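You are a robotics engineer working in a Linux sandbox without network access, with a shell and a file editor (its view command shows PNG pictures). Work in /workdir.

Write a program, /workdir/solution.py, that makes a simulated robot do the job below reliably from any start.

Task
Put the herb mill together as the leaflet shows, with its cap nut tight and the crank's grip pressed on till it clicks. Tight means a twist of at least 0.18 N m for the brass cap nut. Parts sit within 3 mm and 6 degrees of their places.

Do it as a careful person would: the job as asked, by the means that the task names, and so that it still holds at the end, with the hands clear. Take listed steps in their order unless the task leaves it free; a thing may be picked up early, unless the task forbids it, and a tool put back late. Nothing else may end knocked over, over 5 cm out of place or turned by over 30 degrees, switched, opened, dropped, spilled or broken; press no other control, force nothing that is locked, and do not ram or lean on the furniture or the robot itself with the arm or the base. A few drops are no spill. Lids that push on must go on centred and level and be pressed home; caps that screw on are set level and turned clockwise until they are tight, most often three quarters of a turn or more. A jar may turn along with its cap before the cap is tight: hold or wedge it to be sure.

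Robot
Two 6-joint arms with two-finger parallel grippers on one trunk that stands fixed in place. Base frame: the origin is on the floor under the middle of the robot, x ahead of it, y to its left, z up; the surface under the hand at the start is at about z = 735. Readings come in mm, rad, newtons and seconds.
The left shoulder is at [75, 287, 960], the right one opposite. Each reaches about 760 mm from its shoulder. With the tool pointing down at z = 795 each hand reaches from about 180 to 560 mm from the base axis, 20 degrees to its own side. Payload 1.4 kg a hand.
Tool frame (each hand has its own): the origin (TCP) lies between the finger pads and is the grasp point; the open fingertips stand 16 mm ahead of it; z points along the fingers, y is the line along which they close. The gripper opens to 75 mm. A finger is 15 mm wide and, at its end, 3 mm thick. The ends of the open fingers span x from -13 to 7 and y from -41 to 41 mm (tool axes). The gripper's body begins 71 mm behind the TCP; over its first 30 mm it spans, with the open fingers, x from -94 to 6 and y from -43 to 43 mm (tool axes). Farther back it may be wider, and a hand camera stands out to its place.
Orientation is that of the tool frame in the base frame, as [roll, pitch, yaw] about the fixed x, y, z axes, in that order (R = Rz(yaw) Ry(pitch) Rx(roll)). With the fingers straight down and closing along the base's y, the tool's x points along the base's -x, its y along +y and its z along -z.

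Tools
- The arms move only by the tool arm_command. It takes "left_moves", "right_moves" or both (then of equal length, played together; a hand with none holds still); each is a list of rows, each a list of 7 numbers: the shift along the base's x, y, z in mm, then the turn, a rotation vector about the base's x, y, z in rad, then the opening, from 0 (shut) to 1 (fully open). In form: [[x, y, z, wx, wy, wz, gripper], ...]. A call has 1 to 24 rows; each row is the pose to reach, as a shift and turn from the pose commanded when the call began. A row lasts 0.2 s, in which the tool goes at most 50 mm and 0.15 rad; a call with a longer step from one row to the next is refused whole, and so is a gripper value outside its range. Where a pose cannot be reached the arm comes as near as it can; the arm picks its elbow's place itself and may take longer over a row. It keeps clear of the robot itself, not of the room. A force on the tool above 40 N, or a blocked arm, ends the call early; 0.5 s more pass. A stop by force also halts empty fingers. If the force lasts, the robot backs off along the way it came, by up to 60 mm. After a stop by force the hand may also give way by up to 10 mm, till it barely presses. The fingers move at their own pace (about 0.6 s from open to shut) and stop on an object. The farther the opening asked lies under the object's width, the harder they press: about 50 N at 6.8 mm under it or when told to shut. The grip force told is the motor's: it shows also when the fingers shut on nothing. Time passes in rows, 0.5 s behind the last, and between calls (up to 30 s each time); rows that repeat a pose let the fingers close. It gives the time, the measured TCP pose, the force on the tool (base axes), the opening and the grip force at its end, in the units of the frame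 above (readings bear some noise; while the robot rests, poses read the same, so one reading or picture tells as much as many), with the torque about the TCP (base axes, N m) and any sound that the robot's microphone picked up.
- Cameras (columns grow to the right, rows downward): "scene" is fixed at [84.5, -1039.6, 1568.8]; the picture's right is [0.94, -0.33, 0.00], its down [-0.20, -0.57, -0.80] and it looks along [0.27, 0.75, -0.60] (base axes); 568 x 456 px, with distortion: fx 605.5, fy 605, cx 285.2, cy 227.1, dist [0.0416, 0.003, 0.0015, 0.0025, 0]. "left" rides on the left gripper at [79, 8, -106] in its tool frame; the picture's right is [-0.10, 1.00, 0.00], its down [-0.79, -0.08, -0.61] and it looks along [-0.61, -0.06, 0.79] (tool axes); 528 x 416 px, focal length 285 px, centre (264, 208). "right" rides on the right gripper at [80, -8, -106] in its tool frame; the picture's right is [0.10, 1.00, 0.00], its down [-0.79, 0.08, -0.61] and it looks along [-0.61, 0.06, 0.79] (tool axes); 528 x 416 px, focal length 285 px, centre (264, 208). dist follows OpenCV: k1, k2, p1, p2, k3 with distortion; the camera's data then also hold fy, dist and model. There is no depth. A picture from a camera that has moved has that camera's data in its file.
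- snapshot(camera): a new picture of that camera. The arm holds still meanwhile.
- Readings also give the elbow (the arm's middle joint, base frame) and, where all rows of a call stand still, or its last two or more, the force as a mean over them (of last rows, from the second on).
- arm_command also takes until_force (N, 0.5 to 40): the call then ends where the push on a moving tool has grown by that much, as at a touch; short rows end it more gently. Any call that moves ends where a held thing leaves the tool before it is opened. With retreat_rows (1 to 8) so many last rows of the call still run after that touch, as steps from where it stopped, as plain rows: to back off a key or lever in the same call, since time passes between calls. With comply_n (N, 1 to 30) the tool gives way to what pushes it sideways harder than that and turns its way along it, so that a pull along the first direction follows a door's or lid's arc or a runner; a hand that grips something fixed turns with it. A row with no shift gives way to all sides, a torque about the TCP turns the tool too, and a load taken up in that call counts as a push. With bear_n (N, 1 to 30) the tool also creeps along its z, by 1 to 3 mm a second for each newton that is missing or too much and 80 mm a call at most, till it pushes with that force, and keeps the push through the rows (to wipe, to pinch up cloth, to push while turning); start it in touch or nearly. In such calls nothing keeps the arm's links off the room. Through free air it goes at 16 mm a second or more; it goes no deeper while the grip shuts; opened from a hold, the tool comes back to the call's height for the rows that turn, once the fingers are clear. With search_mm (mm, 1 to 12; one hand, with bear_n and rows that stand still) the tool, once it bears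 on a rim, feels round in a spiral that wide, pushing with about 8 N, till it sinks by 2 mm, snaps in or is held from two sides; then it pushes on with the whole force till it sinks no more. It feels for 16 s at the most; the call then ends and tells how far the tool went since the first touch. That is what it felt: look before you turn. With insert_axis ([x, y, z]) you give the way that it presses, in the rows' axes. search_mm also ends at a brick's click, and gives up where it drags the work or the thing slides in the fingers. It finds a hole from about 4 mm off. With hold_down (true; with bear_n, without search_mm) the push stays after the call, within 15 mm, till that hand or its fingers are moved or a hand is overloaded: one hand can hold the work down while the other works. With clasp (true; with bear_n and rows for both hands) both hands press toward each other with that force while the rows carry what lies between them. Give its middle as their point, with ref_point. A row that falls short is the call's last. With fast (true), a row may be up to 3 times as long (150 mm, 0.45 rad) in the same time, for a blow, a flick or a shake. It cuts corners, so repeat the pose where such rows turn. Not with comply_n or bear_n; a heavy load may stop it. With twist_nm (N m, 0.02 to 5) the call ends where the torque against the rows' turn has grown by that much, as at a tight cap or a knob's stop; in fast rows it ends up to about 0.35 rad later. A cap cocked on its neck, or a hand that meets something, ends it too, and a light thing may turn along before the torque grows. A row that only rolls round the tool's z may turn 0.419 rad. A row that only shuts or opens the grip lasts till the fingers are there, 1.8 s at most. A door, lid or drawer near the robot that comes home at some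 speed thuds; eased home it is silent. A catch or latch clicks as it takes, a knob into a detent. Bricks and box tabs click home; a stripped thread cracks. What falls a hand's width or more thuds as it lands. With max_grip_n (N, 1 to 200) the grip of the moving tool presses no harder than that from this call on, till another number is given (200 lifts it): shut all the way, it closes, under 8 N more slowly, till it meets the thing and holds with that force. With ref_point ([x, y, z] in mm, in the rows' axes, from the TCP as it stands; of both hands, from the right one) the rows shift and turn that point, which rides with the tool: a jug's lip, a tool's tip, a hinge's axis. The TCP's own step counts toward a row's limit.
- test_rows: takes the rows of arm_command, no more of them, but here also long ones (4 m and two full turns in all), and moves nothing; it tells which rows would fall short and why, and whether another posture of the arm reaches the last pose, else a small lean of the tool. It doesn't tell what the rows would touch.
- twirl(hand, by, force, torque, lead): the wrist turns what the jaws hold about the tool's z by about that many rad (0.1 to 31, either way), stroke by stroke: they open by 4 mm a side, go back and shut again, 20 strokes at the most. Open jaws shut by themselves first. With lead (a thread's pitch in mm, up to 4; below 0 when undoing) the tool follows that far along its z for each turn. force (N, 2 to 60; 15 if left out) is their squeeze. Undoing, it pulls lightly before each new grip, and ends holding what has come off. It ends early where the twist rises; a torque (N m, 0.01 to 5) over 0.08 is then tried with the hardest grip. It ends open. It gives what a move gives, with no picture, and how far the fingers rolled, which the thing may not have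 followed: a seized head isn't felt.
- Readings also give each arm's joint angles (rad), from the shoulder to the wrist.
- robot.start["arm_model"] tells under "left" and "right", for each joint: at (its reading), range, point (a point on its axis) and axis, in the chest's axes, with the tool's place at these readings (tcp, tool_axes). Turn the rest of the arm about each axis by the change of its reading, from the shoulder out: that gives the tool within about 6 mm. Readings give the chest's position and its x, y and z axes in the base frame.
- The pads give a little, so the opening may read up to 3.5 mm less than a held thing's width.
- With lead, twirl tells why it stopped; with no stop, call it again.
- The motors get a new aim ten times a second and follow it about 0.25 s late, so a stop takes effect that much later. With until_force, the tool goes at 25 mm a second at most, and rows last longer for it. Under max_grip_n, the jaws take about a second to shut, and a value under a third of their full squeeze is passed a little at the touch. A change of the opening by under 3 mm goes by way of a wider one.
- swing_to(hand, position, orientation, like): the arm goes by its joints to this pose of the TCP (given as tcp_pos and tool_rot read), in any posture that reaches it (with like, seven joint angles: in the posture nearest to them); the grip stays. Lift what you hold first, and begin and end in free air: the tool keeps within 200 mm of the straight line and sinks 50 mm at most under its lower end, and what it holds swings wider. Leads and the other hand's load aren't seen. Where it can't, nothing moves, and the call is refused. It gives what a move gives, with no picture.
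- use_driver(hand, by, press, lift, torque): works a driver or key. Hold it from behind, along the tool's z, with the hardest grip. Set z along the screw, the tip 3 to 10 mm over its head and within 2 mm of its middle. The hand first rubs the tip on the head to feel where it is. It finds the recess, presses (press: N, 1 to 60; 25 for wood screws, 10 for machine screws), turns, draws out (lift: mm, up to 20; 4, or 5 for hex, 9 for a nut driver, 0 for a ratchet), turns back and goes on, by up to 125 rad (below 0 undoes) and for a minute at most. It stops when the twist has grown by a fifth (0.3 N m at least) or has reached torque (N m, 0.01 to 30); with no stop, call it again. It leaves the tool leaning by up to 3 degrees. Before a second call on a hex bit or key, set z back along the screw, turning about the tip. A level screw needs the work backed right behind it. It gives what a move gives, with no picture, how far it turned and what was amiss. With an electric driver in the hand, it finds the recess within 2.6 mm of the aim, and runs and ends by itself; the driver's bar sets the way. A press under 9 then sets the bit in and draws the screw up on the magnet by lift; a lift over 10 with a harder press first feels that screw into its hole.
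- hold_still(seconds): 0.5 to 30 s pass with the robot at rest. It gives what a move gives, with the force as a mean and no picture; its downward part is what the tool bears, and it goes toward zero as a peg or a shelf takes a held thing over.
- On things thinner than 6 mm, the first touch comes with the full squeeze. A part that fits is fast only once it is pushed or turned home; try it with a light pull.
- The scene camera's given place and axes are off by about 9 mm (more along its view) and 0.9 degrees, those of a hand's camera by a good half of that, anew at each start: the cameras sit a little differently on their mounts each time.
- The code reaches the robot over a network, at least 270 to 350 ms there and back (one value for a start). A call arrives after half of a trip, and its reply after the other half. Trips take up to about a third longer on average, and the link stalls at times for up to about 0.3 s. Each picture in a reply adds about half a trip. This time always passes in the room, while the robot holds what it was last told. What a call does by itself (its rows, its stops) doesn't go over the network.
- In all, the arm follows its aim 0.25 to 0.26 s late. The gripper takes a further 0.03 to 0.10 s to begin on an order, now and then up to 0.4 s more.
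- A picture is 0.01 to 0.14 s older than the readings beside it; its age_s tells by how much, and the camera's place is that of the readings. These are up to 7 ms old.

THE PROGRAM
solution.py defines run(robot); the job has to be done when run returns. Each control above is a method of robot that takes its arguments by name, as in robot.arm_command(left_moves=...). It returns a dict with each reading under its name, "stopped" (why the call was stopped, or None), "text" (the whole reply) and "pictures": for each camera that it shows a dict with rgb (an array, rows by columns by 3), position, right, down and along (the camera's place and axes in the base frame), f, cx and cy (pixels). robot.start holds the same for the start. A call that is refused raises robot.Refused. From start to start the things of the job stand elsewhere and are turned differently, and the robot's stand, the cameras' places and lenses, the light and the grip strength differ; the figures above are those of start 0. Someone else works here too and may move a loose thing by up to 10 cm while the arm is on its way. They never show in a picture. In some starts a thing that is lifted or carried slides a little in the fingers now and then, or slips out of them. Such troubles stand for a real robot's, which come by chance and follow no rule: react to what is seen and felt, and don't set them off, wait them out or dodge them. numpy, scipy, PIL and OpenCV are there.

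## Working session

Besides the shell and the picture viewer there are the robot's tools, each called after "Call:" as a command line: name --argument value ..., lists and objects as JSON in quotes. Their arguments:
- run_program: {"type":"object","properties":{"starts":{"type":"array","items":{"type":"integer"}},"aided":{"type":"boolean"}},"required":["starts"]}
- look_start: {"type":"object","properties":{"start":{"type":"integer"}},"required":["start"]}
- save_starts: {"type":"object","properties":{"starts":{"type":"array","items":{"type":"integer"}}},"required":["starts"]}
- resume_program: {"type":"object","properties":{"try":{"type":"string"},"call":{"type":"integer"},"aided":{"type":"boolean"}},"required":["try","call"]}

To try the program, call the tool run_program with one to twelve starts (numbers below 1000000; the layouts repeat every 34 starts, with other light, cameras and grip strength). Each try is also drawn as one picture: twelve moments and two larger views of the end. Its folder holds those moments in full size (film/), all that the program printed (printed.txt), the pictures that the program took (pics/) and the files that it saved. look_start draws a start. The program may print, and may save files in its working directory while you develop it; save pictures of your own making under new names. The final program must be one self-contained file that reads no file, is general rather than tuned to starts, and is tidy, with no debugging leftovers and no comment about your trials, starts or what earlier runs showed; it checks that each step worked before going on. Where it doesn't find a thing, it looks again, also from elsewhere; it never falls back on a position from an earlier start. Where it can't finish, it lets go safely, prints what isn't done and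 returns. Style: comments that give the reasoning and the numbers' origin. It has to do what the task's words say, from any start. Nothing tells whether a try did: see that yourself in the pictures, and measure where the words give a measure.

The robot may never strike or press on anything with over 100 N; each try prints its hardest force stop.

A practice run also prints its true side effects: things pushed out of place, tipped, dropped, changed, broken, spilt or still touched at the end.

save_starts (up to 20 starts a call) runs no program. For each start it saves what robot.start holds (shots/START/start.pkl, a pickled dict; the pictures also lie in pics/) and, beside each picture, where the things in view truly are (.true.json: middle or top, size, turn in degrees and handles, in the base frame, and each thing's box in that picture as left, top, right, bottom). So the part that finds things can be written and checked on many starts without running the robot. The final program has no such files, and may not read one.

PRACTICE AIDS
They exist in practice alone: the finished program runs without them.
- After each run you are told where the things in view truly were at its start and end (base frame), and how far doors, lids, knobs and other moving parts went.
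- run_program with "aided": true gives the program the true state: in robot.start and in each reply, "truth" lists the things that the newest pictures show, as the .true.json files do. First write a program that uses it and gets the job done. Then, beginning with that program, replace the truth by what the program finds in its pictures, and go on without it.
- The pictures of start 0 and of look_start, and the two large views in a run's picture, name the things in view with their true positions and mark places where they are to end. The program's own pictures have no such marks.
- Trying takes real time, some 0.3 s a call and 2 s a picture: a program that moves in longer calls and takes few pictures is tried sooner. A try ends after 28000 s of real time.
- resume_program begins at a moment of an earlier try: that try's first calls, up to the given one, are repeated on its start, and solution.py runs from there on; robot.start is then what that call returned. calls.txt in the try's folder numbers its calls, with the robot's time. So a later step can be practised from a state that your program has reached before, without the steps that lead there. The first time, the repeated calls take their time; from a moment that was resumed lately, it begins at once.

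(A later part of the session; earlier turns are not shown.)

```bash
cd /workdir && cat src/e_view.py src/f_calib.py src/g_room.py
```

```text
# ---------------------------------------------------------------------------
# Seeing: a shape's edges are laid over a picture and its pose is moved till they fit.
# ---------------------------------------------------------------------------

def spread(sideways, height, tilt, spin):
    """How well a pose is known, as the inverse variances of a nudge: mm, mm, degrees, degrees."""
    return np.diag(np.r_[sideways, sideways, height, np.radians([tilt, tilt, spin])] ** -2.0)


class View:
    """A hand camera's picture, with the arm's readings at that time."""

    def __init__(self, arm, picture):
        self.arm, self.motor = arm, arm.motor
        self.rgb = np.asarray(picture["rgb"])
        self.focal, self.centre = picture["f"], np.array([picture["cx"], picture["cy"]])
        # The square root evens out the contrast between light and shade.
        self.image = cv2.GaussianBlur(np.sqrt(self.rgb.astype(np.float32)) * 16, (0, 0), 0.6)
        self.pieces = hand_pieces(arm.opening)
        self.blockers = []      # (shape, pose) of other things that may hide an edge
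        self.update()

    def update(self):
        """Places the camera as the arm's calibration now has it."""
        self.tool = forward(self.arm.base, true_joints(self.motor, self.arm.errors))
        self.camera = self.tool @ self.arm.mount

    @property
    def eye(self):
        return self.camera[:3, 3]

    def project(self, points):
        local = apply(inv(self.camera), points)
        return self.centre + self.focal * local[..., :2] / np.maximum(local[..., 2:], 1)

    def ray(self, pixel):
        return unit(np.r_[(pixel - self.centre) / self.focal, 1]) @ self.camera[:3, :3].T

    @cached_property
    def hulls(self):
        return [ConvexHull(piece).equations for piece in self.pieces]

    def add_hand(self, arm):
        """The other hand hides things too."""
        self.hulls = self.hulls + [ConvexHull(apply(inv(self.tool) @ arm.tool, piece)).equations for piece in hand_pieces(arm.opening)]

    def shows(self, points):
        """Which points lie in the picture and aren't behind the hand or another thing."""
        pixels = self.project(points)
        shown = ((pixels > 4) & (pixels < np.array(self.rgb.shape[1::-1]) - 4)).all(-1)
        ends, eye = apply(inv(self.tool), points), self.arm.mount[:3, 3]
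        for planes in self.hulls:
            start, rate = planes[:, :3] @ eye + planes[:, 3] - 0.8, (ends - eye) @ planes[:, :3].T
            crossing = -start / np.where(np.abs(rate) < 1e-9, 1e-9, rate)
            enter, leave = np.where(rate < 0, crossing, 0).max(1), np.where(rate >= 0, crossing, 1).min(1)
            shown &= enter >= np.minimum(leave, 1)
        for shape, T in self.blockers:
            shown[shown] = ~shape.hides(apply(inv(T), points[shown]), apply(inv(T), self.eye))
        return shown

    def outline(self, shape, T):
        """A shape's visible edge points (in its own frame) and their planes' normals."""
        points, normals = shape.contour(apply(inv(T), self.eye))
        shown = self.shows(apply(T, points))
        return points[shown], normals[shown]

    def across(self, T, normals):
        return unit((normals @ T[:3, :3].T @ self.camera[:3, :3])[:, :2])

    def edges(self, pixels, across, reach):
        """Per point, how far along `across` the likeliest edge lies, and how clear it is (0 to 1)."""
        steps = np.arange(-reach - 1, reach + 1.01, 0.5)
        lines = pixels[:, None] + steps[:, None] * across[:, None] - 0.5
        strip = 0
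        for aside in (-1, 0, 1):
            spots = (lines + aside * (across[:, ::-1] * [1, -1])[:, None]).astype(np.float32)
            strip = strip + cv2.remap(self.image, spots, None, cv2.INTER_CUBIC, borderMode=cv2.BORDER_REPLICATE) / 3
        slope = norm(strip[:, 2:] - strip[:, :-2])
        before, here, after = slope[:, :-2], slope[:, 1:-1], slope[:, 2:]
        peak = (here >= before) & (here > after)
        offset = np.where(peak, steps[2:-2] + 0.25 * (before - after) / np.minimum(before - 2 * here + after, -1e-6), 0)
        clear = peak * here / (here + 8)
        best = np.arange(len(pixels)), (clear * np.exp(-0.5 * (offset / (0.6 * reach)) ** 2)).argmax(1)
        return offset[best], clear[best]

    @cached_property
    def edge_maps(self):
        """For 12 directions, how clearly an edge runs across that direction at each pixel."""
        gx, gy = cv2.Scharr(self.image, -1, 1, 0) / 32, cv2.Scharr(self.image, -1, 0, 1) / 32
        xx, xy, yy = (gx * gx).sum(2), (gx * gy).sum(2), (gy * gy).sum(2)
        slopes = [np.sqrt(np.maximum(xx * c * c + 2 * xy * c * s + yy * s * s, 0))
                  for c, s in [(float(np.cos(a)), float(np.sin(a))) for a in np.arange(12) * np.pi / 12]]
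        maps = []
        for k in range(12):
            excess = np.maximum(slopes[k] - slopes[k - 6], 0)
            maps.append(np.pad(cv2.GaussianBlur(excess / (excess + 5) * 255, (0, 0), 1.0).astype(np.uint8), 64))
        return np.array(maps)

    def slide(self, shape, T, reach):
        """Slides a shape's outline by up to `reach` pixels to where most edges lie under it.
        Gives the match (0 to 1) and the pose shifted across the line of sight."""
        points, normals = self.outline(shape, T)
        if len(points) < 12:
            return 0.0, T
        pick = np.linspace(0, len(points) - 1, min(len(points), 160)).astype(int)
        pixels = self.project(apply(T, points[pick]))
        ways = np.round(heading(self.across(T, normals[pick])) / 15).astype(int) % 12
        total = np.zeros((2 * reach + 1,) * 2, np.float32)
        for (col, row), way in zip(pixels.astype(int) + 64 - reach, ways):
            total += self.edge_maps[way, row:row + 2 * reach + 1, col:col + 2 * reach + 1]
        row, col = np.unravel_index(total.argmax(), total.shape)
        middle = apply(T, points.mean(0))
        ray = self.ray(self.project(middle) + [col - reach, row - reach])
        return total.max() / 255 / len(pick), shifted(T, self.eye + ray * norm(middle - self.eye) - middle)

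    def fit(self, shape, T, known, reaches=(4, 3, 2, 1.5, 1.5), expected=None):
        """Moves a pose till the shape's edges lie on those of the picture; `known` holds it near
        the expected pose. Gives the pose, the share of the outline that fits, and what this
        picture alone says about a nudge from it (normal equations `weight`, `pull`)."""
        expected = T if expected is None else expected
        fit = SimpleNamespace(pose=T, share=0.0, length=0.0, weight=np.zeros((6, 6)), pull=np.zeros(6), view=self)
        stretch = 0.0
        for count, reach in enumerate(reaches):
            if count % 2 == 0:
                points, normals = self.outline(shape, fit.pose)
            if len(points) < 10:
                break
            placed, across = apply(fit.pose, points), self.across(fit.pose, normals)
            spokes = placed - placed.mean(0)
            placed = placed + stretch * spokes
            offset, clear = self.edges(self.project(placed), across, reach)
            local = apply(inv(self.camera), placed)
            scale = self.focal / local[:, 2:]
            slope = np.c_[across, -(across * local[:, :2]).sum(1) / local[:, 2]] * scale @ self.camera[:3, :3].T
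            rows = np.c_[slope, np.cross(placed - fit.pose[:3, 3], slope), (slope * spokes).sum(1)]
            # Neighbouring points err alike: 8 pixels of outline count as one reading, good to 0.3 pixels.
            span = shape.spacing * scale[:, 0]
            weights = clear / (1 + (offset / (0.3 * reach)) ** 2) * span / 8 / 0.3 ** 2
            weight, pull = (rows.T * weights) @ rows, (rows.T * weights) @ offset
            # Blur and glare make an outline up to 0.3 pixels too wide or narrow, so its size is
            # left a little free; otherwise it would be taken for a change in distance.
            stiffness = (0.002 + 0.25 / np.mean(norm(spokes) * scale[:, 0])) ** -2
            own, shared, rest = weight[6, 6] + stiffness, weight[6, :6], pull[6] - stiffness * stretch
            fit.weight, pull = weight[:6, :6] - np.outer(shared, shared) / own, pull[:6] - shared * rest / own
            step = np.linalg.solve(fit.weight + known, pull + known @ gap(expected, fit.pose))
            growth = (rest - shared @ step) / own
            fit.pose, fit.pull, stretch = nudged(fit.pose, step), pull - fit.weight @ step, stretch + growth
            fit.length = span.sum()
            fit.share = np.mean(np.minimum(clear / 0.4, 1) * (np.abs(offset - rows @ np.r_[step, growth]) < 0.7))
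        return fit


# ---------------------------------------------------------------------------
# Calibration. The readings are off by a few degrees and the cameras sit loosely. Both errors
# stay the same within a start, so they follow from seeing the same things from several poses.
# ---------------------------------------------------------------------------

ERROR_SIZES = np.radians([1.0, 1.3, 1.4, 2.2, 1.4, 1.8, 0.001, 0.3, 0.4, 0.8, 0.001, 0.001])     # offsets, sags


class Thing:
    """A part at one place, with the pictures that show it there."""

    def __init__(self, part, T, known=spread(200, 8, 10, 60)):
        self.part, self.pose, self.sightings = part, T, []
        self.guess, self.known = T, known       # unless told otherwise: on the table, the board or its edge

    @property
    def middle(self):
        return apply(self.pose, self.part.middle)

    def saw(self, fit):
        """Keeps a fit, in the camera's axes. The arm model leaves the camera's place open by
        0.6 mm and 0.15 degrees, which is added to the fit's own doubt."""
        back = inv(fit.view.camera)
        axes = np.kron(np.eye(2), back[:3, :3])
        local = back @ fit.pose
        doubt = axes @ np.linalg.inv(fit.weight + spread(100, 100, 60, 60)) @ axes.T
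        lever = np.eye(6)
        lever[:3, 3:] = np.cross(local[:3, 3], np.eye(3))
        shake = lever @ np.linalg.inv(spread(0.6, 0.6, 0.15, 0.15)) @ lever.T
        self.sightings.append(SimpleNamespace(
            arm=fit.view.arm, motor=fit.view.motor, local=local, lean=doubt @ axes @ fit.pull,
            scale=np.linalg.cholesky(np.linalg.inv(doubt + shake)).T))


def find_mount(view):
    """Places the camera on its hand by the open fingers' outline. It may sit 15 mm from where
    it is said to be, but is turned by only half a degree."""
    arm, shape = view.arm, finger_edges(view.arm.opening)
    view.hulls = []
    sight = unit(view.tool[:3, 3] - view.eye)
    tries = sorted((view.slide(shape, shifted(view.tool, sight * far), 40) for far in np.arange(-16, 16.1, 1.5)),
                   key=lambda found: -found[0])
    fit = max((view.fit(shape, T, spread(8, 8, 0.3, 0.3), (4, 3, 3, 2, 2, 1.5, 1.5)) for _, T in tries[:3]),
              key=lambda fit: fit.share)
    del view.hulls
    if fit.share > 0.6:
        arm.mount = arm.mount_seen = inv(fit.pose) @ view.camera
        view.update()
    return fit.share > 0.6


def adjust(arms, things, rounds=3):
    """Finds the joint errors, camera mounts and poses of things that agree best with all
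    sightings (Gauss-Newton; a sighting that disagrees with the rest counts less)."""
    things = [thing for thing in things if thing.sightings]
    seen = [(k, s) for k, thing in enumerate(things) for s in thing.sightings]
    which, side = np.array([k for k, _ in seen]), np.array([arms.index(s.arm) for _, s in seen])
    motor, local, lean, scale = (np.array([getattr(s, key) for _, s in seen]) for key in ("motor", "local", "lean", "scale"))
    bases, rows = np.array([arm.base for arm in arms])[side], np.arange(len(seen))

    def misfit(step):
        """The sightings' residuals if all arms (18 numbers) and all things (6) take this step."""
        errors = np.array([arm.errors for arm in arms])[side] + step[:12]
        mounts = np.array([pose(step[12:15], rodrigues(step[15:18])) @ arm.mount for arm in arms])[side]
        poses = nudged(np.array([thing.pose for thing in things]), step[18:])[which]
        cameras = forward(bases, true_joints(motor, errors)) @ mounts
        return (scale @ (gap(inv(cameras) @ poses, local) - lean)[..., None])[..., 0]

    for _ in range(rounds):
        residual = misfit(np.zeros(24))
        slopes = np.stack([(misfit(1e-5 * step) - residual) / 1e-5 for step in np.eye(24)], -1)
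        J = np.zeros((len(seen), 6, 36 + 6 * len(things)))
        for k in range(24):
            J[rows, :, 18 * side + k if k < 18 else 18 + 6 * which + k] = slopes[..., k]
        trust = 1 / np.sqrt(1 + (residual ** 2).sum(1) / max(20, 3 * np.median((residual ** 2).sum(1))))
        J, residual = (J * trust[:, None, None]).reshape(6 * len(seen), -1), (residual * trust[:, None]).ravel()
        # The fingers fix the mount about the TCP.
        known = [np.r_[ERROR_SIZES ** -2.0, spread(0.5, 0.5, 0.4, 0.4).diagonal()] for arm in arms]
        known += [thing.known.diagonal() for thing in things]
        back = [np.r_[USUAL_ERRORS - arm.errors, gap(arm.mount_seen @ inv(arm.mount), np.eye(4))] for arm in arms]
        back += [gap(thing.guess, thing.pose) for thing in things]
        known, back = np.concatenate(known), np.concatenate(back)
        step = np.linalg.solve(J.T @ J + np.diag(known), known * back - J.T @ residual)
        for arm, own in zip(arms, step[:36].reshape(2, 18)):
            arm.errors = arm.errors + own[:12]
            arm.mount = pose(own[12:15], rodrigues(own[15:])) @ arm.mount
        for thing, own in zip(things, step[36:].reshape(-1, 6)):
            thing.pose = nudged(thing.pose, own)
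    return norm(misfit(np.zeros(24)))


# ---------------------------------------------------------------------------
# The room: what stands where, and how the arms get past it.
# ---------------------------------------------------------------------------

@cache
def hand_spheres(opening):
    """Spheres (x, y, z, radius) in the tool frame that cover a hand. The fingertips are bare
    points; farther back the radius adds room for what isn't known exactly."""
    spheres = []
    for piece, step, radius in zip(finger_pieces(opening), (5, 7, 12) * 2, (0, 2, 5) * 2):
        for a, b in ((0, 2), (1, 3)):
            for left, right in span(piece[[a, b]], piece[[a + 4, b + 4]], step * 1.4):
                spheres += [(*point, radius) for point in span(left, right, step)]
    spheres += [(x, y, -78, 14) for x in span(-88, 0, 15) for y in span(-40, 40, 15)]
    spheres += [(-44, 0, z, 52) for z in (-115, -145)] + [(*point, 16) for point in span((0, 0, -115), (80, 0, -115), 20)]
    return np.array(spheres + [(86, 0, -112, 30)])


def arm_spheres(arm, joints, opening=None, load=None):
    """Centres and radii of spheres that cover an arm, its hand and a load (points in the tool frame)."""
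    shoulder, elbow, forearm, wrist, tool = links(arm.base, joints)
    hand = hand_spheres(round(arm.opening if opening is None else opening))
    if load is not None:
        hand = np.vstack([hand, np.c_[load, np.zeros(len(load))]])
    centres = [apply(shoulder, span((0, 0, 130), (0, 0, UPPER_ARM), 70)), apply(elbow, span((-60, 0, 0), (-60, 0, 245), 50)),
               apply(wrist, [(0, 0, 0), (-60, 0, 0)]), apply(tool, hand[:, :3])]
    return np.concatenate(centres, -2), np.r_[np.full(11, 50.0), hand[:, 3]]


def load_of(arm):
    """Points all over the held part, in the tool frame. Under a heavy one the arm sags unevenly."""
    if arm.held:
        points = thinned(arm.held.skin, arm.held.radius / 5)
        return apply(arm.hold, np.vstack([points, points - arm.load * UP]) if arm.load else points)


class Room:
    def __init__(self, arms):
        self.arms, self.things = arms, {}
        self.reserved = None        # where the mill is to stand

    def ground(self, points):
        """The height of the table or board under points."""
        if BOARD not in self.things:
            return np.full(points.shape[:-1], BOARD_TOP)
        x, y, _ = np.moveaxis(apply(inv(self.things[BOARD].pose), points), -1, 0)
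        return TABLE + np.max([height * ((x > x0) & (x < x1) & (y > y0) & (y < y1)) for x0, x1, y0, y1, height in BOARD_BLOCKS], 0)

    def rested(self, part, T):
        """The pose in which a part comes to rest when it is let down from T: it tips for as
        long as its weight sinks."""
        centre, turn = apply(T, part.balance), T[:3, :3]
        ways = np.vstack([np.zeros(3), turned(2, np.arange(0, 360, 30))[:, :3, 0]])
        for step in np.radians([3] * 25 + [1] * 3 + [0.3] * 3):
            turns = rodrigues(step * ways) @ turn
            skin = centre + (part.skin - part.balance) @ np.swapaxes(turns, 1, 2)
            lift = (self.ground(skin) - skin[..., 2]).max(1)
            turn = turns[(lift + 0.05 * step * ways.any(1)).argmin()]
        return pose(centre + lift.min() * UP, turn) @ pose(-part.balance)

    def is_flat(self, part, T):
        """Is the ground level under a part and 4 mm around it?"""
        skin = apply(T, part.skin)[:, None] + 4 * turned(2, [0, 90, 180, 270])[:, :3, 0]
        return np.ptp(self.ground(skin)) < 1

    def distance(self, points, parts, reach):
        """From points to the nearest of these parts, or `reach` if that is less."""
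        flat = points.reshape(-1, 3)
        nearest = np.full(len(flat), float(reach))
        for part in parts:
            local = apply(inv(self.things[part].pose), flat)
            near = ((local > part.shape.cloud.min(0) - reach) & (local < part.shape.cloud.max(0) + reach)).all(1)
            if near.any():
                nearest[near] = np.minimum(nearest[near], part.shape.distance(local[near]))
        return nearest.reshape(points.shape[:-1])

    def fixed_distance(self, points):
        """From points to the robot's stand and arm columns, and to the wall on its left."""
        x, y, z = np.moveaxis(points, -1, 0)
        stand = norm(np.maximum(np.stack([x - 162, np.abs(y) - 452, z - 862], -1), 0))
        column = norm(np.stack([x - 60, np.abs(y) - 300, np.maximum(z - 950, 0)], -1)) - 50
        wall = (self.things[BOARD].pose[1, 3] + 595 if BOARD in self.things else 470) - y
        return np.minimum(np.minimum(stand, column), wall)

    def clearance(self, arm, joints, opening=None, load=None, snug=(), skip=(), other=None):
        """The least room around an arm, for each of a stack of joint angles. Toward the ground and
        the `snug` parts, whose places the camera will tell exactly, each mm counts as 4."""
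        centres, radii = arm_spheres(arm, joints, opening, load)
        parts = [part for part in self.things if part not in skip]
        exact = np.minimum(centres[..., 2] - TABLE, self.distance(centres, [p for p in parts if p in snug or p is BOARD], 80))
        rough = np.minimum(self.fixed_distance(centres), self.distance(centres, [p for p in parts if p not in snug and p is not BOARD], 80))
        room = np.minimum(4 * (exact - radii), rough - radii - 2).min(-1)
        partner = self.arms[arm is self.arms[0]]
        others = arm_spheres(partner, partner.joints if other is None else other, load=load_of(partner))
        return np.minimum(room, apart((centres, radii), others))

    def route(self, arm, goal, skip=()):
        """Joint angles that lead to the goal: straight there, or else first up, then over, then down."""
        start, best = arm.joints, (-np.inf, None)
        ends = np.array([start, goal])
        heights = forward(arm.base, ends)[:, 2, 3]
        wanted = min(15, self.clearance(arm, ends, load=load_of(arm), skip=skip).min() - 1)
        for level in [0, *(heights.max() + np.array([0, 20, 45, 75, 110, 150, 200]))]:
            rises = [[raised(arm, end, rise) for rise in span(0, max(0, level - height), 30)] for end, height in zip(ends, heights)]
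            knots = np.array(rises[0] + rises[1][::-1])
            if np.isnan(knots).any():
                continue
            path = np.vstack([span(a, b, 0.04) for a, b in zip(knots, knots[1:])])
            room = self.clearance(arm, path, load=load_of(arm), skip=skip)
            tips = forward(arm.base, path)[:, :3, 3]
            aside = np.minimum(norm(tips[:, :2] - tips[0, :2]), norm(tips[:, :2] - tips[-1, :2]))
            spare = (room - np.minimum(15, wanted + aside / 3)).min()
            if spare >= 0:
                return knots[1:]
            best = max(best, (room.min(), knots[1:]), key=lambda found: found[0])
        if best[0] < min(0, wanted):
            raise Trouble("there is no free way for the arm")
        return best[1]


def apart(first, second):
    """The room between two arms' spheres, less 8 mm. Of the small ones every fifth will do."""
    (a, ra), (b, rb) = [(centres[..., few, :], radii[few]) for centres, radii in (first, second)
                        for few in [(radii > 15) | (np.arange(len(radii)) % 5 == 0)]]
    return (norm(a[..., :, None, :] - b[..., None, :, :]) - ra[:, None] - rb).min((-1, -2)) - 8


def raised(arm, joints, rise):
    """Joint angles for the tool that much higher; where it can't, it leans outward."""
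    T = shifted(forward(arm.base, joints), rise * UP)
    side = np.cross(unit((T[:3, 3] - arm.base) * [1, 1, 0]), UP)
    leans = np.radians(np.arange(0, 61, 4))[:, None]
    found = inverse(arm.base, nudged(T, np.c_[0 * leans * side, leans * side]))
    good = (arm.slack(found) > min(0.05, arm.slack(joints) - 0.01)) & (np.abs(found - joints).max(1) < 1.5)
    return found[good.argmax()] if good.any() else np.full(6, np.nan)
```

```bash
cd /workdir && cat src/h_plan.py src/i_hands.py src/m_job.py
```

```text
# ---------------------------------------------------------------------------
# Planning: which arm holds a part in which way, and where it changes its hold if no
# single hold suits both ends.
# ---------------------------------------------------------------------------

def way_out(tool):
    """Upward, within the plane of the fingers."""
    closing = tool[..., :3, 1]
    return unit(UP - closing * closing[..., 2:])


def park_of(arm):
    return inverse(arm.base, tool_at((200, 1.03 * arm.base[1], 1000)))


def open_for(grip):
    return min(75.0, grip.width + 16)


def pose_costs(room, arm, stations, opening, snug=(), load=None):
    """How awkward it is for an arm to pass through tool poses (one stack for each station on
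    the way); infinite where it can't. Near a joint's end or another thing it costs more."""
    joints = inverse(arm.base, np.array(stations))
    slack = arm.slack(joints).min(0)
    cost = np.full(slack.shape, np.inf)
    good = slack > 0.07
    if good.any():
        parked = park_of(room.arms[arm is room.arms[0]])
        free = np.min([room.clearance(arm, each[good], opening, load, snug, other=parked) for each in joints], 0)
        cost[good] = np.where(free > 0, 12 * np.maximum(0.3 - slack[good], 0) + 0.3 * np.maximum(12 - free, 0), np.inf)
    return cost


def hold_costs(room, part, T, rise, picking, snug=()):
    """The cost of each hold [arm, spin, grip] on a part at pose T, with the hand coming down
    from `rise` above. To pick, it also needs a look from farther back."""
    thing = room.things[part]
    kept, thing.pose = thing.pose, T
    tools = T @ part.spins[:, None] @ np.array([grip.tool for grip in part.grips])
    openings = np.array([open_for(grip) for grip in part.grips])
    costs = np.zeros((2,) + tools.shape[:2])
    for k, arm in enumerate(room.arms):
        for opening in set(openings):
            some = tools[:, openings == opening]
            stations = [some, shifted(some, rise * way_out(some))] + [some @ at(z=-70)] * picking
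            costs[k][:, openings == opening] = pose_costs(room, arm, stations, opening, (part, *snug))
    thing.pose = kept
    return costs + np.abs([grip.lean for grip in part.grips]) / 20


def overlap(part, T=np.eye(4)):
    """How far the hand rises till its fingers are clear of a part."""
    return np.ptp(apply(T, part.shape.cloud)[:, 2]) * 0.6 + 12


def free_spots(room, part, count=5):
    """Level places with room around them, spread over the board, the handiest first."""
    board = room.things[BOARD].pose
    size = min(part.radius, 85)
    spots = apply(board, [(x, y, 9) for x in span(size - 140, 140 - size, 15) for y in span(-330, 330, 20)])
    others = [other for other in room.things if other not in (part, BOARD)]
    free = np.min([room.distance(spots + UP * z, others, 150) for z in (2, 25, 110)], 0) - size
    fittings = apply(board, [(-27, 313, 9), (-72, -243, 9), (-72, -301, 9)])
    free = np.minimum(np.minimum(free, norm(spots[:, None] - fittings).min(1) - size - 15), spots[:, 0] - size - 175)
    if room.reserved is not None and part is not MILL:
        free = np.minimum(free, norm(spots - room.reserved[:3, 3]) - size - 110)
    cost = np.where(free > 8, np.abs(spots[:, 0] - 330) + 0.4 * np.abs(spots[:, 1]) + 4 * np.maximum(50 - free, 0), np.inf)
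    found = []
    while len(found) < count and np.isfinite(cost.min()):
        found.append(spots[cost.argmin()])
        cost[norm(spots - found[-1]) < 100] = np.inf
    return found


def stops_for(room, part):
    """Poses in which a part may be set down on its way: upright, or lying as it lies now."""
    now = pose(turn=room.things[part].pose[:3, :3])
    turns = [turned(2, yaw) for yaw in range(0, 360 // len(part.spins), 30)]
    if tilt_of(now) > 60:
        turns += [turned(2, yaw) @ now for yaw in range(0, 360, 30)]
    return [room.rested(part, pose(spot) @ turn @ pose(-part.middle)) for spot in free_spots(room, part) for turn in turns]


HOP = 7.0       # setting a part down once more costs as much as a very awkward hold


def plan_hop(room, part, goals, rise, snug=(), allowed=True):
    """The first hop of the cheapest way to bring a part to one of the goal poses."""
    now = room.things[part].pose
    start = hold_costs(room, part, now, overlap(part, now), True)
    ends = [(T, np.where(allowed, hold_costs(room, part, T, rise, False, snug), np.inf)) for T in goals]
    value = [0.0] * len(ends)
    if min((start.min(1) + cost.min(1)).min() for _, cost in ends) > HOP:
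        ends += [(T, hold_costs(room, part, T, overlap(part, T), True)) for T in stops_for(room, part)]
        best = np.array([cost.min(1) for _, cost in ends])
        value = np.where(np.arange(len(ends)) < len(goals), 0, np.inf)
        for _ in range(4):
            onward = (best + value[:, None, None]).min(0)
            value = np.minimum(value, (best + onward).min((1, 2)) + HOP)
    totals = np.array([start.min(1) + cost.min(1) + rest for (_, cost), rest in zip(ends, value)])
    if not np.isfinite(totals.min()):
        raise Trouble(f"no hand can take the {part.name} from where it lies to where it belongs")
    end, side, k = np.unravel_index(totals.argmin(), totals.shape)
    T, cost = ends[end]
    first, last = part.spins[start[side, :, k].argmin()], part.spins[cost[side, :, k].argmin()]
    grip = part.grips[k]
    return SimpleNamespace(arm=room.arms[side], grip=grip, grasp=first @ grip.tool, to=T @ last @ inv(first),
                           final=end < len(goals), cost=totals.min())


# ---------------------------------------------------------------------------
# Handling: looking, picking and setting down.
# ---------------------------------------------------------------------------

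def lever(source, to):
    """Turns a nudge about one pose's origin into the same nudge about another's."""
    out = np.eye(6)
    out[:3, 3:] = np.cross(to[:3, 3] - source[:3, 3], np.eye(3))
    return out


def hold_known(arm, doubt=1.0):
    """A held part can slide along the pads and swivel about the line between them, but not otherwise."""
    axes = np.kron(np.eye(2), arm.tool[:3, :3].T) @ lever(arm.tool @ arm.hold, arm.tool @ pose(PADS))
    return axes.T @ np.diag(np.r_[1.5 * doubt, 0.5, 1.5 * doubt, np.radians([1.5, 3 * doubt, 2])] ** -2.0) @ axes


class Hands:
    def __init__(self, robot):
        self.robot = robot
        self.arms = [Arm(robot, hand) for hand in BASES]
        self.room = Room(self.arms)
        self.things = self.room.things
        self.mounted = [MILL]

    def look(self, arm):
        return View(arm, self.robot.snapshot(camera=arm.hand)["pictures"][arm.hand])

    def go(self, arm, joints, skip=()):
        """Takes an arm through free air to these joint angles, with the other one out of its way."""
        if np.isnan(joints).any():
            raise Trouble("a pose is out of reach")
        if arm.adrift:
            arm.resync()
        if not arm.follow(self.room.route(arm, joints, (arm.held, *skip)), 30 if arm.held else 42):
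            raise Trouble("the arm was stopped on its way")

    def park(self, arm):
        if norm(arm.joints - park_of(arm)) > 0.15:
            self.go(arm, park_of(arm))

    def match(self, view, part, T, known, reach=0, depths=(0,), beside=None, expected=None):
        """Fits a part in a picture, near the pose T, with all other things as possible blockers."""
        view.blockers = [(other.shape, thing.pose) for other, thing in self.things.items()
                         if other not in (part, BOARD) and (beside is None or other in beside)]
        starts = [T]
        if reach:
            sight = unit(apply(T, part.middle) - view.eye)
            slides = sorted((view.slide(part.shape, shifted(T, sight * far), reach) for far in depths), key=lambda found: -found[0])
            starts = [start for _, start in slides[:2]]
        fit = max((view.fit(part.shape, start, known, (4, 3, 3, 2, 2, 1.5, 1.5), T if expected is None else expected)
                   for start in starts), key=lambda fit: fit.share)
        note("match", view, part, T, fit)
        return fit

    def relocate(self, arm, part, reach, doubt):
        """Measures a loose part anew, from where the hand is. Its height is known best from
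        the ground it lies on, and so is its tilt where that ground is flat."""
        thing, view = self.things[part], self.look(arm)
        flat = self.room.is_flat(part, thing.pose)
        expected = self.room.rested(part, thing.pose) if flat else pose(thing.pose[:3, 3] * [1, 1, 0] + thing.guess[2, 3] * UP, thing.guess[:3, :3])
        known = spread(max(doubt, 4), 2.5, 0.7 if flat else 6, 8 if len(part.spins) < 24 or tilt_of(expected) > 60 else 0.5)
        fit = self.match(view, part, thing.pose, known, reach, np.linspace(-doubt, doubt, 5), expected=expected)
        if fit.share < 0.45:
            raise Trouble(f"the {part.name} is not where it was")
        thing.pose = fit.pose

    def in_hand(self, arm, view, doubt=1.0):
        """Measures how the part sits between the fingers."""
        part = arm.held
        fit = self.match(view, part, view.tool @ arm.hold, hold_known(arm, doubt), 10, beside=())
        if fit.share > 0.5:
            arm.hold = inv(view.tool) @ fit.pose
        self.things[part].pose = view.tool @ arm.hold
        return fit

    def pick(self, part, hop):
        arm, thing = hop.arm, self.things[part]
        self.park(self.arms[arm is self.arms[0]])
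        arm.grip = 1.0
        self.go(arm, inverse(arm.base, thing.pose @ hop.grasp @ at(z=-70)))
        self.relocate(arm, part, 40, 12)
        arm.grip = open_for(hop.grip) / 75
        tool = thing.pose @ hop.grasp
        arm.line(shifted(tool, overlap(part, thing.pose) * way_out(tool)))
        self.relocate(arm, part, 12, 2)
        tool = thing.pose @ hop.grasp
        arm.poise(tool, PADS, 8)
        self.relocate(arm, part, 8, 1)
        arm.touch_down(thing.pose @ hop.grasp, PADS)
        self.relocate(arm, part, 8, 1)
        say("before closing", gap(thing.pose @ hop.grasp, arm.tool) * [1, 1, 1, 57, 57, 57])
        arm.set_grip(0, max_grip_n=200)
        say("closed", arm.opening, hop.grip.width, arm.reply[arm.hand + "_gripper_force"])
        if not hop.grip.width - 5 < arm.opening < hop.grip.width + 3:
            raise Trouble(f"the fingers missed the {part.name}")
        # The fingers bring the part to their middle.
        hold = inv(arm.tool) @ thing.pose
        arm.held, arm.hold = part, shifted(hold, -apply(hold @ hop.grasp, PADS) * [0, 1, 0])
        before, lifted = arm.hold, shifted(arm.tool, (25 + part.weight) * UP)
        arm.load = part.weight
        arm.line(lifted, 6 if arm.load else 10, free=not arm.load)
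        if arm.load:
            say("lifted", gap(lifted, arm.tool) * D6, arm.force, (arm.aim - arm.motor - arm.drag.mean(0)) * 1000, arm.borne * 1000)
        fit = self.in_hand(arm, self.look(arm), 1.5)
        say("in hand", fit.share, gap(arm.hold, before) * [1, 1, 1, 57, 57, 57])

    def let_go(self, arm, rise):
        part = arm.held
        self.things[part].pose = arm.tool @ arm.hold
        arm.load = 0.0
        arm.ease()
        arm.set_grip(min(75, arm.opening + 12))
        arm.held = None
        arm.line(shifted(arm.tool, rise * way_out(arm.tool)), 10, free=False)

    def set_down(self, arm, T):
        part = arm.held
        self.go(arm, inverse(arm.base, shifted(T, (25 + part.weight) * UP) @ inv(arm.hold)))
        say("over", gap(T, arm.tool @ arm.hold) * [1, 1, 1, 57, 57, 57], arm.force)
        self.in_hand(arm, self.look(arm))
        arm.line(shifted(T, (12 + part.weight) * UP) @ inv(arm.hold), 6)
        arm.line(shifted(T, -7 * UP) @ inv(arm.hold), 3, free=False)
        say("set down", gap(T, arm.tool @ arm.hold) * [1, 1, 1, 57, 57, 57], arm.force)
        self.let_go(arm, overlap(part, T))
        self.things[part] = Thing(part, self.room.rested(part, self.things[part].pose))

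    def fetch(self, part, goals, rise, allowed=True):
        """Takes a part in a hold that suits one of the goal poses, setting it down on the way
        as often as that needs. Gives the arm and that pose."""
        for _ in range(6):
            self.find(part)
            hop = plan_hop(self.room, part, goals, rise, self.mounted, allowed)
            say("==", part.name, hop.arm.hand, "lean", hop.grip.lean, "final", hop.final, hop.cost, hop.to[:3, 3])
            self.pick(part, hop)
            off = gap(hop.arm.hold @ hop.grasp @ pose(PADS), pose(PADS))
            if hop.final and norm(off[:3]) < 4 and norm(off[3:]) < np.radians(6):
                return hop.arm, hop.to
            self.set_down(hop.arm, at(*free_spots(self.room, part)[0], yaw_of(hop.to)) if hop.final else hop.to)
        raise Trouble(f"the {part.name} does not sit well in the fingers")


# ---------------------------------------------------------------------------
# The job.
# ---------------------------------------------------------------------------

class Job(Fitter):
    def crowd(self, T):
        """The loose parts within 30 mm of the mill's base if it stood at T."""
        return [part for part in PARTS if part not in self.mounted
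                and np.abs(apply(inv(T) @ self.things[part].pose, part.shape.cloud)[:, :2]).max(1).min() < 100]

    def choose_station(self):
        """Where the mill is put together. Within 395 mm of its base the left hand can turn the nut
        with its fingers down. Turned by -160 degrees, the mill has its opening toward that
        hand, and its crank toward the right one."""
        places = at(*np.array(list(itertools.product(range(335, 461, 10), range(0, 221, 10)))).T, BOARD_TOP, -160)
        reach = norm((places[:, :3, 3] - BASES["left"])[:, :2])
        base = np.array(list(itertools.product(span(-80, 80, 8), span(-80, 80, 8), [0])))
        lane = np.array(list(itertools.product(span(-45, 45, 8), span(-200, -80, 8), [0])))
        level = self.room.ground(apply(places, 0.6 * base)).min(1) == BOARD_TOP
        level &= self.room.ground(apply(places, np.vstack([base, lane]))).max(1) == BOARD_TOP
        cost = np.abs(reach - 370) / 15 + np.maximum(reach - 395, 0) + np.abs(places[:, 1, 3] - 90) / 40
        return places[np.where(level, cost + [3 * len(self.crowd(T)) for T in places], np.inf).argmin()]

    def move(self, part, goals):
        self.set_down(*self.fetch(part, goals, overlap(part)))

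    def place_mill(self):
        station = self.room.reserved = self.choose_station()
        say("station", station[:3, 3], [p.name for p in self.crowd(station)])
        for part in self.crowd(station):
            self.move(part, stops_for(self.room, part))
        self.move(MILL, [station])
        arm = self.arms[0]
        self.park(self.arms[1])
        arm.grip = 1.0
        self.go(arm, inverse(arm.base, tool_at(station[:3, 3] + 170 * UP, heading(station[:3, 3] - arm.base))))
        self.relocate(arm, MILL, 45, 15)
        say("mill", self.things[MILL].pose[:3, 3], yaw_of(self.things[MILL].pose), TAP.truth["mill body"])
        self.mounted = [MILL]
```

```bash
cd /workdir && cat src/j_stack.py src/k_nut.py
```

```text
# ---------------------------------------------------------------------------
# The stack on the mill. One camera can't tell a part that is higher from one that is nearer,
# so the idle hand watches from the side.
# ---------------------------------------------------------------------------

def step(parent, play, tilt, gate, hover, floor=None, offset=(0, 0)):
    """parent: what guides a part; play and tilt: how loosely (mm, degrees). Heights of the part's
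    underside in the mill: where it meets its guide, where it is brought to, and where it
    comes to rest at first, if that isn't its seat."""
    return SimpleNamespace(parent=parent, play=play, tilt=tilt, gate=gate, hover=hover, floor=floor, offset=offset)


STEPS = {SCREEN: step(MILL, 0.3, 0.5, 83.6, 98), RING: step(MILL, 0.3, 0.5, 73.6, 95),
         CONE: step(MILL, 0.4, 1.0, 83.6, 102), HOPPER: step(RING, 0.5, 0.7, 91.2, 195),
         LID: step(CONE, 0.25, 1.0, 161.6, 196), SPACER: step(CONE, 0.35, 1.5, 161.6, 196),
         CRANK: step(CONE, 1.0, 8.0, 168.6, 196), NUT: step(CONE, 0.5, 2.0, 182.6, 197, 177.5),
         GRIP: step(CRANK, 0.5, 2.0, 187, 202, offset=(PIN, 0)), BOX: step(MILL, 0.8, 1.0, 11, 32, offset=(0, -49.6))}


class Stack(Hands):
    def place_of(self, part, yaw=None, height=None):
        """Where a part sits on its guide, or is on its way there; `yaw` counts from the guide's."""
        guide = self.things[STEPS[part].parent].pose
        yaw = yaw_of(inv(guide) @ self.things[part].pose) if yaw is None else yaw
        return guide @ at(*STEPS[part].offset, (part.seat if height is None else height) - STEPS[part].parent.seat, yaw)

    def miss_of(self, part):
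        """How a part lies against its place, in the place's axes (mm, degrees)."""
        return gap(inv(self.place_of(part)) @ self.things[part].pose, np.eye(4)) * np.r_[1, 1, 1, np.degrees([1, 1, 1])]

    def move_stack(self, T):
        by = gap(T @ inv(self.things[MILL].pose), np.eye(4))
        for part in self.mounted:
            self.things[part].pose = nudged(np.eye(4), by) @ self.things[part].pose

    def measure(self, arms, unsure=None):
        """Refines the poses of the mill, the parts on it and the part in the first arm's hand from a
        picture of each arm, by least squares. The second camera's own place is left open; the
        `unsure` part may sit wrongly. Gives the share of each part's outline that was seen to fit."""
        worker, held = arms[0], arms[0].held
        parts = list(self.mounted) + [held] * bool(held)
        terms, shares = [], {}

        def add(weight, offset, pull=np.zeros(6), robust=False, **blocks):
            rows = np.zeros((6, 6 * len(parts) + 6))
            for index, block in blocks.values():
                rows[:, 6 * index:6 * index + 6] += block
            terms.append((rows, weight, weight @ offset - pull, offset, robust))

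        sightings = []
        for arm in arms:
            view = self.look(arm)
            if held:
                self.things[held].pose = worker.tool @ worker.hold
            other = self.arms[arm is self.arms[0]]
            fit = self.match(view, MILL, self.things[MILL].pose, spread(4, 4, 1.5, 2), 18)
            if fit.share > 0.62 and fit.length > 200:
                if arm is worker:
                    self.move_stack(fit.pose)
                else:
                    by = self.things[MILL].pose @ inv(fit.pose)
                    view.camera, view.tool = by @ view.camera, by @ view.tool
            view.add_hand(other)
            for part in parts:
                loose = part is unsure or part is held
                known = spread(2.5, 2.5, 3, 3) if loose else spread(1.2, 1.0, 1 + STEPS[part].tilt if part is not MILL else 0.5, 2)
                fit = self.match(view, part, self.things[part].pose, known, 8 if loose else 4)
                if fit.length > (200 if part is MILL else 50):
                    shares[part] = max(shares.get(part, 0), fit.share)
                    if fit.share > 0.55:
                        sightings.append((part, fit, arm is not worker))

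        for part, fit, aside in sightings:
            T = self.things[part].pose
            add(fit.weight * min(1, (fit.share - 0.45) / 0.3), gap(T, fit.pose), fit.pull, True, own=(parts.index(part), np.eye(6)),
                camera=(len(parts), aside * lever(self.things[MILL].pose, T)))
        add(spread(3, 3, 1, 1), np.zeros(6), own=(len(parts), np.eye(6)))
        for k, part in enumerate(parts):
            T = self.things[part].pose
            if part is MILL or part is held:
                add(hold_known(worker) if part is held else spread(3, 3, 1, 1), np.zeros(6), own=(k, np.eye(6)))
            else:
                how = STEPS[part]
                known = spread(5, 8, 10, 5) if part is unsure else spread(how.play, 0.3 + how.tilt / 4, how.tilt, 5)
                add(known, gap(T, self.place_of(part)), own=(k, np.eye(6)),
                    guide=(parts.index(how.parent), -lever(self.things[how.parent].pose, T)))
        change = np.zeros(6 * len(parts) + 6)
        for count in range(4):
            trust = [1 / (1 + (count > 0) * robust * (rows @ change + offset) @ weight @ (rows @ change + offset) / 12)
                     for rows, weight, _, offset, robust in terms]
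            change = -np.linalg.solve(sum(t * rows.T @ weight @ rows for t, (rows, weight, *_) in zip(trust, terms)),
                                      sum(t * rows.T @ pull for t, (rows, _, pull, *_) in zip(trust, terms)))
        for part, own in zip(parts, change.reshape(-1, 6)):
            self.things[part].pose = nudged(self.things[part].pose, own)
        if held:
            worker.hold = nudged(np.eye(4), gap(inv(worker.tool) @ self.things[held].pose, np.eye(4)))
        return shares

    def watch(self, worker, target, postures):
        """Brings the idle hand to where it sees a point from the side, clear of the working
        arm in these postures. Gives the arms whose cameras are of use."""
        arm = self.arms[worker is self.arms[0]]
        turn, dip, far = np.array(list(itertools.product(range(-75, 76, 15), (15, 25, 35, 45), (240, 270, 310, 360)))).T
        yaw = heading(target - arm.base) + turn
        tools = tool_at([0, 0, 0], yaw, 60 - dip)
        sight = (turned(2, yaw) @ turned(1, dip))[:, :3, 0]
        joints = inverse(arm.base, shifted(tools, target - far[:, None] * sight - apply(tools, arm.mount[:3, 3])))
        square_on = np.abs(np.cos(np.radians(yaw - heading(worker.tool[:3, :3] @ worker.mount[:3, 2]))))
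        cost = np.where(arm.slack(joints) > 0.12, far / 60 + np.abs(dip - 25) / 15 + 5 * square_on ** 2, np.inf)
        arm.grip = 1.0
        for k in np.argsort(cost)[:np.isfinite(cost).sum()]:
            if min(self.room.clearance(arm, joints[k], 75, other=posture) for posture in postures) > 12:
                try:
                    self.go(arm, joints[k])
                    return [worker, arm]
                except Trouble:
                    if arm.adrift:
                        raise
        return [worker]

    def height_of(self, arm):
        """Of the held part's underside, in the mill."""
        return (inv(self.place_of(arm.held, 0, 0)) @ arm.tool @ arm.hold)[2, 3]

    def approach(self, arm, goal):
        """Brings the held part over its guide, and the other hand to watch. goal: the part's pose
        at a height. Gives the arms whose cameras are of use."""
        part, how = arm.held, STEPS[arm.held]
        self.go(arm, inverse(arm.base, goal(how.hover) @ inv(arm.hold)))
        lowest = inverse(arm.base, goal(part.seat) @ inv(arm.hold))
        arms = self.watch(arm, goal(how.gate + 10)[:3, 3], [arm.joints, lowest])
        self.measure(arms)
        return arms

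    def line_up(self, arms, goal, gate, nose=np.zeros(3)):
        """Sets the wrist so that the shoulder's arc will lead the held part's nose through the gate."""
        arm = arms[0]
        arm.poise(goal(gate) @ inv(arm.hold), apply(arm.hold, nose), 7)
        for _ in range(4):
            shares = self.measure(arms)
            point, target = apply(arm.hold, nose), apply(goal(gate), nose)
            joints, rates = arm.steered(point, target)
            say("aim", self.miss_of(arm.held), (joints - arm.joints)[3:5] * rates[3:5], {p.name[-4:]: int(100 * s) for p, s in shares.items()}, true_miss(arm.held))
            if norm((joints - arm.joints)[3:5] * rates[3:5]) < 0.55:
                break
            if apply(arm.tool, point)[2] < target[2] + 3:
                arm.dip(point, target[2] + 7)
            arm.take_aim(point, target)
        return point, target

    def thread(self, arms, goal):
        """Lowers the held part to where it comes to rest. It goes in steps of 13 mm, so that the soft
        arm presses with under 10 N where it hangs; there it is lifted and aimed anew."""
        arm = arms[0]
        part, how = arm.held, STEPS[arm.held]
        floor, gate = how.floor or part.seat, how.gate
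        if how.hover - gate > 25:
            arm.line(goal(gate + 16) @ inv(arm.hold), 5)
        for _ in range(5):
            point, target = self.line_up(arms, goal, gate)
            arm.dip(point, target[2] - 5, free=False)
            height = np.inf
            while self.height_of(arm) < height - 4:
                height = self.height_of(arm)
                arm.line(goal(max(height - 13, floor - 7)) @ inv(arm.hold), 3, free=False)
            self.measure(arms)
            gate = self.height_of(arm)
            say("pressed", self.miss_of(part), arm.force, true_miss(part))
            if abs(gate - floor) < 3 and norm(self.miss_of(part)[:2]) < 3:
                return
            gate = np.clip(gate, floor + 3, how.gate)
            arm.line(goal(gate + 10) @ inv(arm.hold), 4, free=False)
        raise Trouble(f"the {part.name} does not go down to its seat")

    def is_seated(self, arms, part):
        shares = self.measure(arms, part)
        miss = self.miss_of(part)
        say("seated?", part.name, miss, shares.get(part, 0), true_miss(part))
        return shares.get(part, 0) > 0.55 and norm(miss[:2]) < 3 and abs(miss[2]) < 3 + STEPS[part].tilt / 3 and norm(miss[3:5]) < 3 + 2 * STEPS[part].tilt

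    def bring(self, part, allowed=True):
        """Fetches a part. Gives the arm, and the part's pose over its seat at a height."""
        how = STEPS[part]
        arm, T = self.fetch(part, [self.place_of(part, 0)], how.hover - part.seat, allowed)
        yaw = yaw_of(inv(self.things[how.parent].pose) @ T)
        return arm, lambda height: self.place_of(part, yaw, height)

    def leave(self, arms):
        part = arms[0].held
        self.let_go(arms[0], overlap(part))
        self.mounted.append(part)
        if not self.is_seated(arms, part):
            raise Trouble(f"the {part.name} does not sit in its place")

    def put_on(self, part):
        arm, goal = self.bring(part)
        arms = self.approach(arm, goal)
        self.thread(arms, goal)
        self.leave(arms)


# ---------------------------------------------------------------------------
# The last steps: crank, nut, grip and box.
# ---------------------------------------------------------------------------

class Fitter(Stack):
    def on_shaft(self, arm, grasp, yaws, height):
        """Joint angles for a grasp on the shaft's top; yaws count from the mill's."""
        mill = self.things[MILL].pose
        top = apply(self.things[CONE].pose, (NUT.seat - CONE.seat) * UP)
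        axis = shifted(mill, (top - apply(mill, NUT.seat * UP)) * [1, 1, 0])
        return inverse(arm.base, axis @ at(z=height + 0 * np.asarray(yaws), yaw=yaws) @ grasp)

    def square_up(self):
        arm = self.arms[0]
        self.park(self.arms[1])
        grasp, yaws = tool_at((0, 0, 16.3)), np.arange(0, 360, 90)
        yaw = yaws[np.nanargmin(np.abs(self.on_shaft(arm, grasp, yaws, 164)[:, 5]))]
        arm.grip = 28 / 75
        self.go(arm, self.on_shaft(arm, grasp, yaw, 195))
        self.measure([arm])
        target = forward(arm.base, self.on_shaft(arm, grasp, yaw, 164))
        arm.poise(target, PADS, 9)
        self.measure([arm])
        arm.touch_down(forward(arm.base, self.on_shaft(arm, grasp, yaw, 164)), PADS)
        for turn in (0, 15, 30, 45, -15, -30):
            if turn:
                arm.follow(self.on_shaft(arm, grasp, span(now, yaw + turn, 8)[1:], 164), 20)
            now = yaw + turn
            self.look(arm); a = true_miss(CONE)
            arm.set_grip(0, max_grip_n=200)
            self.look(arm)
            say("probe", yaw_of(inv(self.things[MILL].pose) @ arm.tool @ inv(grasp)), arm.opening, a, true_miss(CONE))
            arm.set_grip(28)
        arm.line(shifted(arm.tool, 30 * UP), 10)
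        self.look(arm)
        T = self.things[CONE].pose
        self.things[CONE].pose = T @ turned(2, wrap(TAP.truth["cone burr"]["yaw"] - yaw_of(self.things[MILL].pose), 90) + yaw_of(self.things[MILL].pose) - yaw_of(T))

    def put_crank(self):
        self.square_up()
        arm, goal = self.bring(CRANK)
        arms = self.approach(arm, goal)
        self.thread(arms, goal)
        off = yaw_of(inv(self.things[MILL].pose) @ self.things[CRANK].pose)
        arm.follow(self.on_shaft(arm, inv(arm.hold), span(off, 0.01, 8)[1:], CRANK.seat), 12, free=False)
        self.things[CONE].pose = self.things[CONE].pose @ turned(2, -off)
        self.leave(arms)

    def plan_strokes(self, worker, grasp):
        """The other hand's pose with its fingers to both sides of the crank's end, and the yaws
        between which the nut's hand can then turn."""
        holder = self.arms[worker is self.arms[0]]
        yaws = np.arange(0, 360, 10)
        postures = self.on_shaft(worker, grasp, yaws, NUT.seat + 4)
        free = (worker.slack(postures) > 0.05) & (worker.slack(self.on_shaft(worker, grasp, yaws, STEPS[NUT].hover)) > 0.02)
        # The lower corner of the fingertips lies beside the crank as it droops.
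        cages = self.place_of(CRANK) @ tool_at((45, 0, -8.5), 180, np.arange(60, 91, 5)) @ at(-5.1, 0, -16.3)
        best = (4, None)
        for cage in cages[holder.slack(inverse(holder.base, np.array([cages, cages @ at(z=-45)]))).min(0) > 0.04]:
            clear = free.copy()
            clear[free] = apart(arm_spheres(worker, postures[free], 40), arm_spheres(holder, inverse(holder.base, cage), 36)) > 5
            runs = np.cumprod([np.roll(clear, -n) for n in range(15)], 0).sum(0) - 1
            scores = runs - np.abs(np.nan_to_num(postures[(np.arange(36) + runs // 2) % 36, 5])) / 4
            last = scores.argmax()
            best = max(best, (scores[last], (cage, yaws[last] + 10 * runs[last], yaws[last])), key=lambda found: found[0])
        if best[1] is None:
            raise Trouble("no hand can hold the crank while the nut is turned")
        return best[1]

    def put_nut(self):
        allowed = np.array([[[k == 0 and grip.lean == 0 for grip in NUT.grips]] for k in range(2)])
        worker, _ = self.bring(NUT, allowed)
        grasp = next(grip.tool for grip in NUT.grips if grip.lean == 0)
        _, first, last = self.plan_strokes(worker, grasp)
        yaw = first - yaw_of(worker.hold @ grasp) * 0 + yaw_of(inv(self.things[CONE].pose) @ self.things[MILL].pose)
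        worker.hold = worker.hold @ turned(2, -yaw_of(grasp @ worker.hold))

        def goal(height):
            return self.place_of(NUT, yaw, height)
        self.thread(self.approach(worker, goal), goal)
        TAP.keep("nut on", self)
        self.tighten(worker, grasp, first, last)

    def tighten(self, worker, grasp, first, last):
        holder = self.arms[worker is self.arms[0]]
        cage = self.plan_strokes(worker, grasp)[0]
        holder.grip = 36 / 75
        worker.ease()
        self.go(holder, inverse(holder.base, cage @ at(z=-45)))
        holder.line(cage @ at(z=-5), 8)
        holder.line(cage, 4)
        worker.held = None
        self.mounted.append(NUT)
        height, stalls = STEPS[NUT].floor, 0
        for count in range(45):
            holder.set_grip(0, max_grip_n=200)
            worker.set_grip(0, max_grip_n=200)
            done = worker.follow(self.on_shaft(worker, grasp, span(first, last, 8)[1:], height - 0.5), 48, free=False, twist_nm=0.3)
            now = last + (yaw_of(inv(self.things[MILL].pose) @ worker.tool @ inv(grasp)) - last + 20) % 360 - 20
            self.look(worker)
            say("stroke", count, int(first - now), worker.reply[worker.hand + "_moment"][2], worker.opening, holder.opening, true_miss(NUT), true_miss(CRANK))
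            TAP.keep(f"stroke {count}", self)
            worker.set_grip(40)
            holder.set_grip(36)
            if worker.adrift:
                worker.resync()
            stalls = stalls + 1 if first - now < 35 else 0
            if stalls == 2:
                break
            height = max(NUT.seat, height - (first - now) / 360 * 1.25)
            worker.follow(self.on_shaft(worker, grasp, span(now, first, 8)[1:], height), 48)
            self.measure([worker], NUT)
            say("   back", self.miss_of(NUT), self.miss_of(CRANK), gap(forward(worker.base, self.on_shaft(worker, grasp, first, height)), worker.tool)[:3])
        worker.line(shifted(worker.tool, 30 * UP), 10)
        holder.line(holder.tool @ at(z=-45), 10)
        if not self.is_seated([worker], NUT):
            raise Trouble("the cap nut does not go down")

    def put_grip(self):
        arm, goal = self.bring(GRIP)
        arms = self.approach(arm, goal)
        self.thread(arms, goal)
        for depth in (12, 20, 28):
            arm.line(goal(GRIP.seat - depth) @ inv(arm.hold), 3, free=False)
            say("press", depth, arm.force, true_miss(GRIP))
            if any("snap" in f"{key}{value}" for key, value in arm.reply.items() if key == "heard"):
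                break
        self.leave(arms)

    def put_box(self):
        def goal(height, out=86):
            return self.place_of(BOX, 0, height) @ at(y=-out)
        arm, _ = self.fetch(BOX, [goal(BOX.seat, 55)], 25, np.arange(2)[:, None, None] == 0)
        arms = self.approach(arm, goal)
        point, target = self.line_up(arms, goal, STEPS[BOX].gate, np.array([0, 82, 0]))
        arm.dip(point, target[2], free=False)
        self.measure(arms); say("before", self.miss_of(BOX), true_miss(BOX))
        arm.line(goal(BOX.seat + 0.5, 70) @ inv(arm.hold), 2, free=False)
        self.measure(arms); say("entered", self.miss_of(BOX), true_miss(BOX))
        arm.line(goal(BOX.seat + 0.5, 55) @ inv(arm.hold), 3, free=False)
        self.let_go(arm, 35)
        TAP.keep("box in", self)
        self.push_box(arm)

    def push_box(self, arm):
        yaw, lean, roll = np.array(list(itertools.product(range(0, 181, 30), range(0, 51, 10), range(-40, 41, 10)))).T
        tips = tool_at((0, -28, 20), yaw, lean, roll) @ at(1.7, 0, -16.3)
        box, kept = self.things[BOX], self.things[BOX].pose
        box.pose = self.place_of(BOX, 0)
        cost = pose_costs(self.room, arm, [box.pose @ at(y=-70) @ tips, box.pose @ tips], 0, self.mounted + [BOX]) + (lean + np.abs(roll)) / 40
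        box.pose, tip = kept, tips[cost.argmin()]
        say("push", cost.min(), yaw[cost.argmin()], lean[cost.argmin()], roll[cost.argmin()])
        arm.grip = 0
        self.go(arm, inverse(arm.base, self.place_of(BOX, 0) @ at(y=-70) @ tip))
        for over in (4, 8):
            arm.line(self.place_of(BOX, 0) @ at(y=3 + over) @ tip, 4, free=False)
            self.look(arm); say("pushed", arm.force, true_miss(BOX), TAP.truth["mill body"]["centre"])
            arm.line(self.place_of(BOX, 0) @ at(y=-15) @ tip, 6)
        self.mounted.append(BOX)
        box.pose = self.place_of(BOX, 0)
        arm.grip = 1.0
        self.go(arm, inverse(arm.base, shifted(self.place_of(BOX, 0) @ at(y=-60) @ tip, 60 * UP)))
        self.is_seated([arm], BOX)
```

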